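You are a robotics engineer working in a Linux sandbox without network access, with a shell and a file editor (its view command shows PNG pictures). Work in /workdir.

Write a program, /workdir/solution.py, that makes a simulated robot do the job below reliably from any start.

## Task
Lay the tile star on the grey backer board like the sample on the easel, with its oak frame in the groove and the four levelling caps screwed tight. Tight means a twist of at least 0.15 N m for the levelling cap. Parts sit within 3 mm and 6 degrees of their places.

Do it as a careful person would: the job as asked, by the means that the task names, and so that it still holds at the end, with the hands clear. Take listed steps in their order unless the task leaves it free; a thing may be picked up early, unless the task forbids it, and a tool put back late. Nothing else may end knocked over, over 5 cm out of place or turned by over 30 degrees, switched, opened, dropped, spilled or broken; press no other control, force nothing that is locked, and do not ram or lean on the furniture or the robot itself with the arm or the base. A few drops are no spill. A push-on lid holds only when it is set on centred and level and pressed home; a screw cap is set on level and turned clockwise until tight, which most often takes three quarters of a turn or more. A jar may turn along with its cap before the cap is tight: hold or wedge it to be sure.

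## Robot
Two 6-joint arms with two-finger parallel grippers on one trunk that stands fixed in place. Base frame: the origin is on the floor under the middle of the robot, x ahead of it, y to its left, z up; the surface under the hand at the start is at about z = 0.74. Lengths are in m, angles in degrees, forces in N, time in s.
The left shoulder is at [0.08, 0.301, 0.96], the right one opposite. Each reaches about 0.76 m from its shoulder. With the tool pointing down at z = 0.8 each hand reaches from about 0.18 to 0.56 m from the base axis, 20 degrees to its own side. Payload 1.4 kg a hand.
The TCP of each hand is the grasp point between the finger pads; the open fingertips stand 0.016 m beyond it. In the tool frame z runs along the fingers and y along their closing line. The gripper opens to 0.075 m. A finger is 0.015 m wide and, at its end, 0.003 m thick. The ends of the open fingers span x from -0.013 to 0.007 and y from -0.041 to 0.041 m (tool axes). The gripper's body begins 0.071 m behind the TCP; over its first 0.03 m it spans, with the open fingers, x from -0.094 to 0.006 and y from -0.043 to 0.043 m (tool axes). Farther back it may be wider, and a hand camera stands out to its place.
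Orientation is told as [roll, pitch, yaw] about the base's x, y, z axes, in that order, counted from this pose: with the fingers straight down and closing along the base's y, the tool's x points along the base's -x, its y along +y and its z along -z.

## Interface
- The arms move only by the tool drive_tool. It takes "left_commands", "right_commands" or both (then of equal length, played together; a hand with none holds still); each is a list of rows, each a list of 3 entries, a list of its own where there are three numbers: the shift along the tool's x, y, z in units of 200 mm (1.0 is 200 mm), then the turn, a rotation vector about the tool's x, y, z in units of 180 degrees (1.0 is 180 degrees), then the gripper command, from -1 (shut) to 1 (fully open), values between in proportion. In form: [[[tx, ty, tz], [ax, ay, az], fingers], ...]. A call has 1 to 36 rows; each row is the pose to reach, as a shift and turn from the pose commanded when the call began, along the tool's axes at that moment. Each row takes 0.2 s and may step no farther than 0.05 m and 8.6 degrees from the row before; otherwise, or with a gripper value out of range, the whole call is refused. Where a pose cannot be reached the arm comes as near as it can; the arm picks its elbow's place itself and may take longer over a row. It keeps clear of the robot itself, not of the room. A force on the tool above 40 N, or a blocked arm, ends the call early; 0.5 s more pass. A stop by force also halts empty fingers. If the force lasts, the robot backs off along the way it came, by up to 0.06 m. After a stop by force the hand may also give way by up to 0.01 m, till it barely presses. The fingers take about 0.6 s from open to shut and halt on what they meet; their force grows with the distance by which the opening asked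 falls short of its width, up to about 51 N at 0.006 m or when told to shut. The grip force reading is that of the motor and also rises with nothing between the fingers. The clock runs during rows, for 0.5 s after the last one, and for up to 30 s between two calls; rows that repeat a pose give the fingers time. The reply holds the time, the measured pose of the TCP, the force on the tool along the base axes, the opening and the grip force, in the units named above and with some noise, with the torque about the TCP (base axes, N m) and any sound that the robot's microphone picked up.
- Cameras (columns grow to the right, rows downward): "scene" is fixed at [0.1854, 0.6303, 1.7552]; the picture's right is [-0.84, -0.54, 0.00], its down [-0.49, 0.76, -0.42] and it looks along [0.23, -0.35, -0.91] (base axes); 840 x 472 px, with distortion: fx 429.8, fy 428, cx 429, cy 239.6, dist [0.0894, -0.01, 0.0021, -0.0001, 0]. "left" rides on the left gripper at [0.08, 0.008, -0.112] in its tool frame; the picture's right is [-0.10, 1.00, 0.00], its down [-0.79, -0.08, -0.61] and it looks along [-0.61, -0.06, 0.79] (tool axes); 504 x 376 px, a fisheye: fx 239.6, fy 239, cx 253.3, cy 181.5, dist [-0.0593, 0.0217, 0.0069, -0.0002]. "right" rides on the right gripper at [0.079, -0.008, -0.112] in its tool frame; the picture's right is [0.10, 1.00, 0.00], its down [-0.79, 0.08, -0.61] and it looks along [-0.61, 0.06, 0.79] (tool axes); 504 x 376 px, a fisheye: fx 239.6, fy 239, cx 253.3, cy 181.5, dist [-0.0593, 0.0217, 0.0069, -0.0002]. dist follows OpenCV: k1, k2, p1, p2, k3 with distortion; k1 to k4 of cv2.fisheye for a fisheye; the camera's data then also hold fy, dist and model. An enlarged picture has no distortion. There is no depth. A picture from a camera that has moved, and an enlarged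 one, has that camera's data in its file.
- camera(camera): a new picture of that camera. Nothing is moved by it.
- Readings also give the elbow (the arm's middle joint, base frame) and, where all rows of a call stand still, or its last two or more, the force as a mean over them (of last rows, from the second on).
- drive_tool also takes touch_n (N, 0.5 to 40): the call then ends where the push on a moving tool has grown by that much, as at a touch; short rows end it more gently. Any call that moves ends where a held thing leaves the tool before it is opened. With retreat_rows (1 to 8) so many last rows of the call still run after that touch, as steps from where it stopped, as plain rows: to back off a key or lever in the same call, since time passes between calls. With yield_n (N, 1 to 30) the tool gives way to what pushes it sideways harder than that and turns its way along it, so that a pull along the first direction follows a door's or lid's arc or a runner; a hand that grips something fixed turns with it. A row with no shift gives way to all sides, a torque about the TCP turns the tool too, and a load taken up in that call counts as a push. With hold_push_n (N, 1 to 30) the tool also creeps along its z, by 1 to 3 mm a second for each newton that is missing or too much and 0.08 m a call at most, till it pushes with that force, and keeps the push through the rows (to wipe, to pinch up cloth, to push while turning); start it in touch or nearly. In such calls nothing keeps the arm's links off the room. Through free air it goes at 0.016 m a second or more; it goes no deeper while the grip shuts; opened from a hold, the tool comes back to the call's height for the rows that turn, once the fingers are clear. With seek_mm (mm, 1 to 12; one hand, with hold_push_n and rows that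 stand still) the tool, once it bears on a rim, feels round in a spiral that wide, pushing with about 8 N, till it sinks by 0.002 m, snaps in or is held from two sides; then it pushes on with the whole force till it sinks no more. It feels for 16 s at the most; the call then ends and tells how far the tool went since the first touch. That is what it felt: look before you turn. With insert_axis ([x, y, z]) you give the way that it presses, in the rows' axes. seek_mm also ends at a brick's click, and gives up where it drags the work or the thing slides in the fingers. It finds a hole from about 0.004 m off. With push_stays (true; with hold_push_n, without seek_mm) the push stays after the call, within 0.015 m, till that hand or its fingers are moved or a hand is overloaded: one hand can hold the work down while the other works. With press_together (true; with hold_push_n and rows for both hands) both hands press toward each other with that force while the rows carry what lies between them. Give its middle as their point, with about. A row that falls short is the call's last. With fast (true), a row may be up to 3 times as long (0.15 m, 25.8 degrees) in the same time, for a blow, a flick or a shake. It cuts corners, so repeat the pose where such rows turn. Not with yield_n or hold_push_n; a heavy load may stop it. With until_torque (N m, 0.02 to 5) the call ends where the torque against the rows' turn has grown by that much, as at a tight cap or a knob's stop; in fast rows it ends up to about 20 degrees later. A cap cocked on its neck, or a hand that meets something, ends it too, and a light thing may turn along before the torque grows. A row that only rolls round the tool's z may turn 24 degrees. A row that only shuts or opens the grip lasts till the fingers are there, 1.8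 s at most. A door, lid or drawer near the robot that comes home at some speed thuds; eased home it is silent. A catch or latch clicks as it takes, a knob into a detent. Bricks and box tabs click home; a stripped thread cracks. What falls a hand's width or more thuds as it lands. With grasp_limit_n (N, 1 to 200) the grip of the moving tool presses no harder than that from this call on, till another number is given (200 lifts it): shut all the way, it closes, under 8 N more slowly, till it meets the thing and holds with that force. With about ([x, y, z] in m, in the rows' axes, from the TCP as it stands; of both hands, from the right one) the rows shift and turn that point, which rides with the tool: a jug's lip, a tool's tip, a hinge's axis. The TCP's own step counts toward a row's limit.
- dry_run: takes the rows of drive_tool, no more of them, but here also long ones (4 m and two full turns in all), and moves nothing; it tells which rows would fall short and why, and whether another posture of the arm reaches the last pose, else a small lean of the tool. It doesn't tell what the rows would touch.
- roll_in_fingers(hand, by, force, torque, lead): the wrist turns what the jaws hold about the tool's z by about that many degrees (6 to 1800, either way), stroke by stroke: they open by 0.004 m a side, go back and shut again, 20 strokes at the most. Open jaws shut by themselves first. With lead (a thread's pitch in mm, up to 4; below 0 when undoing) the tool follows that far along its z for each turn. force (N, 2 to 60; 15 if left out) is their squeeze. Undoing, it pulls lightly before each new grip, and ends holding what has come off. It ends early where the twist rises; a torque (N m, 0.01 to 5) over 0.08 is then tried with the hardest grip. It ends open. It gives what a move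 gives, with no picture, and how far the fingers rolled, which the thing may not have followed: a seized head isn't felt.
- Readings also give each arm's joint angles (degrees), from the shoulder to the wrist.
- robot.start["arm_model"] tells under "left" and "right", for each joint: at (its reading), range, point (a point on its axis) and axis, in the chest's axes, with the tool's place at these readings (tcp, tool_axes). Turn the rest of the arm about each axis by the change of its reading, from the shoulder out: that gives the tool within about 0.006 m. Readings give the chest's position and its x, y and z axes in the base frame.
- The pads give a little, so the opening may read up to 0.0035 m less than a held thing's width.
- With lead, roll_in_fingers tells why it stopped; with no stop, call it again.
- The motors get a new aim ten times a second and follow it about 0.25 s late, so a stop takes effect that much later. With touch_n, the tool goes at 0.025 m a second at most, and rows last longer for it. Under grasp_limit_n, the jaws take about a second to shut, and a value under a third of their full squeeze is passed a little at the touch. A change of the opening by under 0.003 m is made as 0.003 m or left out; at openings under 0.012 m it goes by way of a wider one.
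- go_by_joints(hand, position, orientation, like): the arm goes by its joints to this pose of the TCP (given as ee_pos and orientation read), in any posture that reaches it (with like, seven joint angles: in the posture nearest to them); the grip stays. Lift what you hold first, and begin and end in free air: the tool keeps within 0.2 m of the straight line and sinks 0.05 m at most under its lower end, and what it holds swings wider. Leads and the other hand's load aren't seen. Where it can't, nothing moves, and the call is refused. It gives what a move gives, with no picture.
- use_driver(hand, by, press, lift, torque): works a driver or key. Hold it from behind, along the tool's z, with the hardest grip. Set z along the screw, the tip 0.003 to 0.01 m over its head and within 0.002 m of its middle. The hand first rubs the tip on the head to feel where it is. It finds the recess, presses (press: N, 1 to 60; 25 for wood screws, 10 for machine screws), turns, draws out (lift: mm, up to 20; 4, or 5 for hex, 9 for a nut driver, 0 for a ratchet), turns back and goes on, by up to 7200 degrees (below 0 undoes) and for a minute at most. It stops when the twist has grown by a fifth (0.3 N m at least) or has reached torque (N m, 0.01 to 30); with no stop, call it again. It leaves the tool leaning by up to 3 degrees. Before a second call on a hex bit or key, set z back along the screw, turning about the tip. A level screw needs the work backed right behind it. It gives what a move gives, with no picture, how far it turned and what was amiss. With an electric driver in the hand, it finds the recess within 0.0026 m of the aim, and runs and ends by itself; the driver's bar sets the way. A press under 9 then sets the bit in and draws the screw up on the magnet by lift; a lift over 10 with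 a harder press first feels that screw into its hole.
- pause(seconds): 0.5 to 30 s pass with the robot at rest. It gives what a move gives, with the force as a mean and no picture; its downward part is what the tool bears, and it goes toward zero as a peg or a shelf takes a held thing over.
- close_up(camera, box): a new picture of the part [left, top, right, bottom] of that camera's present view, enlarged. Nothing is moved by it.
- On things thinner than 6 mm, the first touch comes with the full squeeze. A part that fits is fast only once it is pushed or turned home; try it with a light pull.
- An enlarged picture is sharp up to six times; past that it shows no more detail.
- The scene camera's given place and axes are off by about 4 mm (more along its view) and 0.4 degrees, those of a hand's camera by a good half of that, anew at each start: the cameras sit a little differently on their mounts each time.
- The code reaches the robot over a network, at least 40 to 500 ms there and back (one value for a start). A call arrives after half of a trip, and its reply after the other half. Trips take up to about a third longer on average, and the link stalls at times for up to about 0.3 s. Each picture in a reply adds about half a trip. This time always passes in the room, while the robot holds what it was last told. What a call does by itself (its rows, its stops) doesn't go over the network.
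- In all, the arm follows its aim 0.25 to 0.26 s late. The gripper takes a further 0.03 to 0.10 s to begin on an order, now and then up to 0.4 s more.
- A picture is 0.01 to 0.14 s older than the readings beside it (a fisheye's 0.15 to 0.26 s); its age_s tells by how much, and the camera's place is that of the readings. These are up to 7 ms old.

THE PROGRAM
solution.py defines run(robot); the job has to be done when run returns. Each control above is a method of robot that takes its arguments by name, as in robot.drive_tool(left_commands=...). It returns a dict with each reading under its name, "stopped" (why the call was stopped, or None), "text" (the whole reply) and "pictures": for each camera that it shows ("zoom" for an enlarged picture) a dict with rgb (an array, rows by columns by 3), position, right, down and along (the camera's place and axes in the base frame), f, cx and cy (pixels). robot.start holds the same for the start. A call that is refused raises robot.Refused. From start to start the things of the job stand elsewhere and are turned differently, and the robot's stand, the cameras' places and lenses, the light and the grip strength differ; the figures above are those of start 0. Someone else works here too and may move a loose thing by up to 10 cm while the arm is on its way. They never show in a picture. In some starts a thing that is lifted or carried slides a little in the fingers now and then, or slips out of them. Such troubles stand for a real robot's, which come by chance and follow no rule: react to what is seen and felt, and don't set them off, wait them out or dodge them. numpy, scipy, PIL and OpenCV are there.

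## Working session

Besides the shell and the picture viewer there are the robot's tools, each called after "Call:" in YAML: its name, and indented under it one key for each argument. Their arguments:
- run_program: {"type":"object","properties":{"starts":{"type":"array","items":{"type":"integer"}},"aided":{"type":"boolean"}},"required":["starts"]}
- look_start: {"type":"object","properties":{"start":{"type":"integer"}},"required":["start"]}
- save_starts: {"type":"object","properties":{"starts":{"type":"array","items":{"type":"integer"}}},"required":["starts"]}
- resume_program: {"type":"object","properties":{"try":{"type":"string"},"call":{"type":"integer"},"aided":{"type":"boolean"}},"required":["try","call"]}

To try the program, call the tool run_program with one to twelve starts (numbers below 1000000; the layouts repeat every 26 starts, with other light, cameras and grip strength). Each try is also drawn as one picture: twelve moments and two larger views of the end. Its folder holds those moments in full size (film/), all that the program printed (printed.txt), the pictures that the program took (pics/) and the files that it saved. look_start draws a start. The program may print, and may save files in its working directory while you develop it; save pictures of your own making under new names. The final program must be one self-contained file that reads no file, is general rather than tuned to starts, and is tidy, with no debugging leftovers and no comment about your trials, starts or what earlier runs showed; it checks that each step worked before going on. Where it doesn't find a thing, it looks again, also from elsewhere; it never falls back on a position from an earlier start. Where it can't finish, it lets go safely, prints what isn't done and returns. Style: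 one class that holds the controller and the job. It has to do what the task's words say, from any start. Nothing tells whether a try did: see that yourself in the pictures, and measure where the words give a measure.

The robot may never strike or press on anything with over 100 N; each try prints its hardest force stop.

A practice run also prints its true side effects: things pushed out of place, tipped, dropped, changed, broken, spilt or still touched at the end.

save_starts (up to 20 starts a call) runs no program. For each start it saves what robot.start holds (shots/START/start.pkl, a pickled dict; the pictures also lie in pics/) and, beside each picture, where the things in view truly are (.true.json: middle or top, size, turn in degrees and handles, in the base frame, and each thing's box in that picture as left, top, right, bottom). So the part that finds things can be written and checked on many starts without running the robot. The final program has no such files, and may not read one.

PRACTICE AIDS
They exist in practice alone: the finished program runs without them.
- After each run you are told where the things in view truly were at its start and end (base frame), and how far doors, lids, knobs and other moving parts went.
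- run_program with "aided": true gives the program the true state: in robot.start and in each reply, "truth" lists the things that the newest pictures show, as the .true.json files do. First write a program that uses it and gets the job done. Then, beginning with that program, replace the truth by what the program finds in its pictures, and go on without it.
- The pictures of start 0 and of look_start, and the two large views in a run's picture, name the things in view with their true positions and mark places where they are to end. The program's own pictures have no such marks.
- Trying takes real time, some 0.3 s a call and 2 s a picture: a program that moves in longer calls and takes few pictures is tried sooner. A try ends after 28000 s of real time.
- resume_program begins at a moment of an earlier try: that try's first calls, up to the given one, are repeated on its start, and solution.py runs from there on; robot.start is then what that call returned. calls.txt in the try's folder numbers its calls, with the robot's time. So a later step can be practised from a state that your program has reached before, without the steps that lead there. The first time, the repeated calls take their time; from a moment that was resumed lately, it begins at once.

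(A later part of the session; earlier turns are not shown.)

```bash
cd /workdir && wc -l src/*.py && cat src/a_head.py src/b_shapes.py
```

```text
  219 src/a_head.py
  138 src/b_shapes.py
  506 src/c_see.py
  151 src/d_move.py
  386 src/e_plan.py
   76 src/f_start.py
  217 src/g_hold.py
  135 src/h_job.py
    4 src/z_run.py
 1832 total
"""Lay the tile star on the backer board, frame it and screw on the levelling caps.

Lengths are in metres and angles in radians. Poses are 4 x 4 matrices in the base frame.
A part's own frame has its origin under its middle; the board's lies on top of its bed.
"""
from functools import cache
from itertools import product
from types import SimpleNamespace

import cv2
import numpy as np
from scipy.spatial.transform import Rotation

MM = 0.001
DEG = np.pi / 180
UP = np.array([0.0, 0.0, 1.0])

# The arms and their cameras.
SIDE = {"left": 1, "right": -1}
DOWN = np.diag([-1.0, 1.0, -1.0])
UPPER_ARM = 0.264
FOREARM = np.array([0.245, 0.0, 0.06])
WRIST = 0.074
HAND = np.array([-0.044, 0.0, -0.1663])
JOINT_LOW = np.array([-148, -88, 2, -88, -88, -118]) * DEG
JOINT_HIGH = np.array([148, 118, 175, 88, 88, 118]) * DEG
OPEN = 75 * MM
TIP = 15.5 * MM
WIDE_VIEW = [100, 0, 405, 250]
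FINGER_VIEW = [170, 100, 336, 266]
NEAR_VIEW = [130, 20, 375, 265]

# The board and the parts.
TABLE = 0.74
BED_HEIGHT = 16.5 * MM
PITCH = 61 * MM
THREAD = 4 * MM
THREAD_TURN = 4 * 2 * np.pi
TIGHT = 0.45
SAMPLE_HEIGHT = 0.157
SAMPLE_TILT = 60 * DEG
TILES = ("blue", "green")
NAME = {"blue": "blue tile", "green": "green tile", "strip": "frame strip", "cap": "levelling cap"}
SIZE = {
    "blue": np.array([56, 56, 10]) * MM,
    "green": np.array([56, 56, 10]) * MM,
    "strip": np.array([191, 12, 24]) * MM,
    "cap": np.array([33, 33, 22]) * MM,
}
SYMMETRY = {"blue": 1, "green": 1, "strip": 2, "cap": 16}
WEIGHT = {"blue": 0.75, "green": 0.75, "strip": 0.35, "cap": 0.1}
GRIP_HEIGHT = {"blue": 3 * MM, "green": 3 * MM, "strip": 17 * MM, "cap": 10.5 * MM}
OPENING = {"blue": OPEN, "green": OPEN, "strip": 34 * MM, "cap": 50 * MM}
HELD_OPENING = {"blue": 55 * MM, "green": 55 * MM, "strip": 11 * MM, "cap": 24 * MM}
RELEASE = {"blue": 59.5 * MM, "green": 59.5 * MM, "strip": 22 * MM, "cap": 36 * MM}
STRIP_TILTS = (5 * DEG, 8 * DEG)
STEEP = 19 * DEG
CAGE = 21.7 * MM
HOVER = 35 * MM
AWKWARD = {"blue": 6.0, "green": 6.0, "strip": 20.0, "cap": 6.0}
GOOD_FIT = {"blue": 0.75, "green": 0.75, "strip": 0.6, "cap": 0.55}


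def rx(angle):
    c, s = np.cos(angle), np.sin(angle)
    return np.array([[1, 0, 0], [0, c, -s], [0, s, c]])


def ry(angle):
    c, s = np.cos(angle), np.sin(angle)
    return np.array([[c, 0, s], [0, 1, 0], [-s, 0, c]])


def rz(angle):
    c, s = np.cos(angle), np.sin(angle)
    return np.array([[c, -s, 0], [s, c, 0], [0, 0, 1]])


def pose(turn=np.eye(3), place=(0, 0, 0)):
    result = np.eye(4)
    result[:3, :3], result[:3, 3] = turn, place
    return result


def shift(x=0.0, y=0.0, z=0.0):
    return pose(place=(x, y, z))


def turned(turn, pivot):
    """A turn about a point."""
    return pose(turn, pivot - turn @ pivot)


def flat(place, z, yaw):
    """A level pose."""
    return pose(rz(yaw), (place[0], place[1], z))


def inverse(frame):
    return pose(frame[:3, :3].T, -frame[:3, :3].T @ frame[:3, 3])


def apply(frame, points):
    return np.asarray(points) @ frame[:3, :3].T + frame[:3, 3]


def yaw_of(frame):
    return np.arctan2(frame[1, 0], frame[0, 0])


def from_twist(twist):
    """The pose of a rotation vector and a shift."""
    return pose(cv2.Rodrigues(np.asarray(twist[:3], float))[0], twist[3:])


def to_twist(frame):
    return np.r_[Rotation.from_matrix(frame[:3, :3]).as_rotvec(), frame[:3, 3]]


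def unit(vectors):
    return vectors / (np.linalg.norm(vectors, axis=-1, keepdims=True) + 1e-12)


def arm_chain(hand, q):
    """The joints' points and axes, and the tool's pose, at the joint angles q."""
    base = np.array([0.06, 0.3 * SIDE[hand], 0.96])
    swing = rz(q[0])
    shoulder = base + swing[:, 0] * 0.02
    elbow = shoulder + swing @ ry(q[1])[:, 2] * UPPER_ARM
    wrist = elbow + swing @ ry(q[1] + q[2] - np.pi / 2) @ FOREARM
    pitched = swing @ ry(q[1] + q[2] + q[3] - np.pi)
    centre = wrist - pitched[:, 2] * WRIST
    spun = pitched @ rx(q[4]) @ rz(q[5])
    points = np.array([base, shoulder, elbow, wrist, centre, centre])
    axes = np.array([UP, swing[:, 1], swing[:, 1], swing[:, 1], pitched[:, 0], spun[:, 2]])
    return points, axes, pose(spun @ DOWN, centre + spun @ HAND)


def arm_joints(hand, tool):
    """The joint angles for a tool pose; beyond reach, those of the stretched arm. Also the reach to spare."""
    spun = tool[:3, :3] @ DOWN
    centre = tool[:3, 3] - spun @ HAND - [0.06, 0.3 * SIDE[hand], 0.96]
    swing = np.arctan2(centre[1], centre[0])
    spun = rz(-swing) @ spun
    roll, pitch = -np.arcsin(np.clip(spun[1, 2], -1, 1)), np.arctan2(spun[0, 2], spun[2, 2])
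    rest = rx(-roll) @ ry(-pitch) @ spun
    out = np.hypot(centre[0], centre[1]) - 0.02 + WRIST * np.sin(pitch)
    up = centre[2] + WRIST * np.cos(pitch)
    fore, span = np.hypot(FOREARM[0], FOREARM[2]), np.hypot(out, up)
    bend = np.arccos(np.clip((span**2 - UPPER_ARM**2 - fore**2) / (2 * UPPER_ARM * fore), -1, 1))
    lift = np.arctan2(out, up) - np.arctan2(fore * np.sin(bend), UPPER_ARM + fore * np.cos(bend))
    elbow = bend + np.arctan2(FOREARM[2], FOREARM[0])
    q = [swing, lift, elbow, pitch + np.pi - lift - elbow, roll, np.arctan2(rest[1, 0], rest[0, 0])]
    return np.array(q), UPPER_ARM + fore - span


def outline(lines, spacing, fewest=1):
    """Points along edges. A line is (start, end, normal, normal), with the normals of its two faces."""
    rows = []
    for start, end, first, second in lines:
        start, end = np.array(start) * MM, np.array(end) * MM
        count = max(fewest, round(np.linalg.norm(end - start) / spacing))
        for part in (np.arange(count) + 0.5) / count:
            rows.append([start + (end - start) * part, unit(end - start), first, second])
    return np.array(rows, float)


def rectangle(x, y, z, foot=False):
    """The edges of a level rectangle with the half sides x and y (mm): a box's top, or its foot."""
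    corners = [(x, -y, z), (x, y, z), (-x, y, z), (-x, -y, z)]
    normals = [rz(k * np.pi / 2)[:, 0] for k in range(4)]
    return [(corners[k], corners[(k + 1) % 4], normals[k], normals[k] if foot else UP) for k in range(4)]


def circle(radius, z, count, foot=False):
    lines = []
    for angle in np.arange(count) * 2 * np.pi / count:
        out, along = rz(angle)[:, 0], rz(angle)[:, 1]
        point = out * radius + UP * z
        lines.append((point - along, point + along, out, out if foot else UP))
    return lines


def moved_edges(frame, edges):
    return edges @ frame[:3, :3].T + np.outer([1, 0, 0, 0], frame[:3, 3])


def fingertip_lines():
    """The outlines of the open fingertips as the hand's camera sees them."""
    corners = np.array([(6.1, 47.3, -20), (6.1, 43.4, -2), (6.1, 40.4, 15.5), (6.1, 37.5, 15.5), (-5, 37.5, 15.5),
                        (-18.5, 37.5, 0), (-28.4, 37.5, -16)])
    return [(start * [1, side, 1], end * [1, side, 1], -UP, -UP)
            for side in (1, -1) for start, end in zip(corners, corners[1:])]


def strip_lines(x=95.4, y=5.9, z=24):
    uprights = [((a * x, b * y, 0), (a * x, b * y, z), (a, 0, 0), (0, b, 0)) for a, b in product((1, -1), repeat=2)]
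    return rectangle(x, y, z) + rectangle(x, y, 0, foot=True) + uprights


def sample_lines():
    """The edges of the finished star."""
    lines = rectangle(125, 125, 0) + rectangle(102, 102, 19) + rectangle(90, 90, 19)
    pattern = [((38, 25.5, 10), (89, 0, 10)), ((38, -25.5, 10), (89, 0, 10)), ((33, 89, 10), (89, 33, 10))]
    return lines + [(rz(k * np.pi / 2) @ start, rz(k * np.pi / 2) @ end, UP, UP)
                    for k in range(4) for start, end in pattern] * 2


EDGES = {
    "fingers": outline(fingertip_lines(), 2 * MM),
    "sample": outline(sample_lines(), 12 * MM),
    "board": outline(
        rectangle(28, 28, 10) * 2 + rectangle(89.5, 89.5, 0) + rectangle(102.5, 102.5, 0) + rectangle(125, 125, 0),
        10 * MM),
    "blue": outline(rectangle(28, 28, 10) + [((-28, s, 10), (28, 0, 10), UP, UP) for s in (-28, 28)], 5 * MM),
    "green": outline(rectangle(28, 28, 10) + [((-28, 28, 10), (28, -28, 10), UP, UP)], 5 * MM),
    "strip": outline(strip_lines(), 6 * MM, 6),
    "cap": outline(circle(12.5, 22, 28) + circle(3.25, 22, 10) + circle(16.3, 0.5, 28, foot=True), 4 * MM),
}


def block(frame, low, high):
    """A solid box between two corners given in a frame, as (pose of its middle, half sides)."""
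    low, high = np.array(low, float), np.array(high, float)
    return frame @ shift(*(low + high) / 2), (high - low) / 2


def part_block(kind, frame):
    size = SIZE[kind]
    return block(frame, size * [-0.5, -0.5, 0], size * [0.5, 0.5, 1])


def middle_of(kind, frame):
    return apply(frame, SIZE[kind] * [0, 0, 0.5])


def hidden(points, eye, blocks):
    """Which points lie behind one of the blocks, seen from the eye."""
    result = np.zeros(len(points), bool)
    for frame, half in blocks:
        into = inverse(frame)
        start = apply(into, points)
        ray = apply(into, eye) - start + 1e-9
        first, second = (-half - start) / ray, (half - start) / ray
        enter, leave = np.minimum(first, second).max(1), np.maximum(first, second).min(1)
        result |= (leave > np.maximum(enter, 0.02)) & (enter < 1)
    return result


def gaps(points, blocks):
    """How far each point lies outside the nearest of the blocks."""
    if not len(blocks) or not len(points):
        return np.ones(len(points))
    frames, halves = np.array([frame for frame, _ in blocks]), np.array([half for _, half in blocks])
    out = np.abs((points - frames[:, None, :3, 3]) @ frames[:, :3, :3]) - halves[:, None]
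    return (np.linalg.norm(np.maximum(out, 0), axis=2) + np.minimum(out.max(2), 0)).min(0)


def shell(low, high, spacing):
    """Points on the faces of a box."""
    axes = [np.linspace(a, b, int((b - a) / spacing) + 2) for a, b in zip(low, high)]
    points = np.array(list(product(*axes)))
    return points[np.any((points == low) | (points == high), axis=1)]


# Sections of a finger: the tool's z, the x of its sloping back, and its thickness.
FINGER = np.array([(-75, -94, 28), (-62, -94, 28), (-40, -58, 18), (-20, -33, 10), (0, -19, 5.7), (TIP / MM, -5, 3)]) * MM


def finger_hulls(opening):
    """The corners of the convex pieces that make up the fingers, in the tool's frame."""
    return np.array([[(x, side * (opening / 2 + y), z) for z, back, thick in FINGER[k:k + 2]
                      for x in (6.5 * MM, back) for y in (0, thick)]
                     for side, k in product((1, -1), range(len(FINGER) - 1))])


def finger_points():
    """Points on both shut fingers, and the side to which each opens."""
    rows = []
    for z in TIP - np.r_[0:24:4, 24:80:9] * MM:
        back, thick = (np.interp(z, FINGER[:, 0], FINGER[:, k]) for k in (1, 2))
        rows += [(x, side * y, z, side) for x in np.linspace(back, 6.2 * MM, 4 + int(-back / 0.012))
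                 for y in (0, thick) for side in (1, -1)]
    return np.array(rows)


FINGER_POINTS = finger_points()
PALM_POINTS = shell((-0.094, -0.046, -0.13), (0.008, 0.046, -0.064), 0.018)
CAMERA_POINTS = shell((-0.021, -0.021, -0.04), (0.021, 0.021, 0.002), 0.012)
PART_POINTS = {kind: shell(size * [-0.5, -0.5, 0], size * [0.5, 0.5, 1], 0.011) for kind, size in SIZE.items()}
PART_POINTS["cap"] = np.array([point for point, *_ in circle(16.5, 0, 12) + circle(12.5, 22, 12)]) * MM
FOOTPRINT = {kind: points[points[:, 2] == 0] for kind, points in PART_POINTS.items()}
SLOT = {
    "blue": shift(PITCH),
    "green": shift(PITCH, PITCH),
    "strip": shift(96 * MM, 6.25 * MM, -5 * MM) @ pose(rz(np.pi / 2)),
    "cap": shift(PITCH / 2, PITCH / 2, 10 * MM),
}


def gravity_torques(points, axes, tool):
    """A rough measure of the load on each joint, in N m."""
    centres = np.array([(points[1] + points[2]) / 2, (points[2] + points[3]) / 2, (points[3] + points[4]) / 2,
                        points[4], apply(tool, [-0.04, 0, -0.09])])
    weights = -9.81 * np.array([1.5, 1.0, 0.45, 0.4, 0.6])
    arms = centres[None] - points[:, None]
    moments = (arms[..., 1] * axes[:, :1] - arms[..., 0] * axes[:, 1:2]) * weights
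    return (moments * (np.arange(1, 6) >= np.arange(6)[:, None])).sum(1)


# What calibration finds for each arm: joint offsets, the camera mount's twist, sag under load,
# play in the base joint and the shift of the arm's base.
OFFSET, MOUNT, SAG, PLAY, BASE = slice(0, 6), slice(6, 12), slice(12, 18), 18, slice(19, 22)
ERROR_USUAL = np.r_[np.array([0, -1.8, 1.7, 1, 0, 0]) * DEG, np.zeros(6),
                    np.array([0, 0.11, -0.18, 0.89, 1.8, 0]) * DEG, 0.14 * DEG, np.array([8, 0, 0]) * MM]
ERROR_SPREAD = np.r_[np.array([0.5, 0.8, 0.8, 3, 2, 3]) * DEG, [0.3 * DEG] * 3, [3 * MM] * 3,
                     np.array([0.01, 0.04, 0.08, 0.15, 0.3, 0.1]) * DEG, 0.03 * DEG, np.array([12, 4, 8]) * MM]
STIFFNESS = np.array([80, 80, 80, 20, 10, 10])
FRICTION = np.array([0.16, 0.34, 0.17, 0.2, 0.23, 0.22]) * DEG

# Views of the table: bearing (degrees, outward), radius, height and lean (degrees) of the tool.
SURVEY = [(-25, 0.31, 0.97, -2), (-18, 0.48, 0.93, 22), (10, 0.48, 0.93, 22), (38, 0.48, 0.93, 22), (25, 0.31, 0.97, -2)]


class Setback(Exception):
    """A step did not work and has to be planned anew."""


class Unfinished(Exception):
    """The job cannot go on."""


class TileStar:
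    """Sees, plans and moves, and with that lays the tile star."""

    def __init__(self, robot):
        self.robot = robot
        self.arms = {}
        for hand in SIDE:
            tool = self.tool_reading(robot.start, hand)
            self.arms[hand] = SimpleNamespace(
                mount=inverse(tool) @ self.camera_reading(robot.start["pictures"][hand]),
                error=ERROR_USUAL.copy(), usual=ERROR_USUAL.copy(), spread=ERROR_SPREAD.copy(),
                q=arm_joints(hand, tool)[0], aim=tool, in_sync=False, play=0.0,
                opening=OPEN, grip=1.0, held=None, parked=False)
        self.sightings = []
        self.board = None
        self.easel = None
        self.parts = []
        self.extent = np.array([(-0.125, -0.125), (0.125, 0.125)])
        self.doubts = []
        self.failures = []
        self.inspected = False
        self.suspect = False
        self.slots = [SimpleNamespace(kind=kind, quarter=quarter, frame=pose(rz(quarter * np.pi / 2)) @ frame,
                                      part=None, early=False, turned=0.0, tight=False)
                      for kind, frame in SLOT.items() for quarter in range(4)]
```

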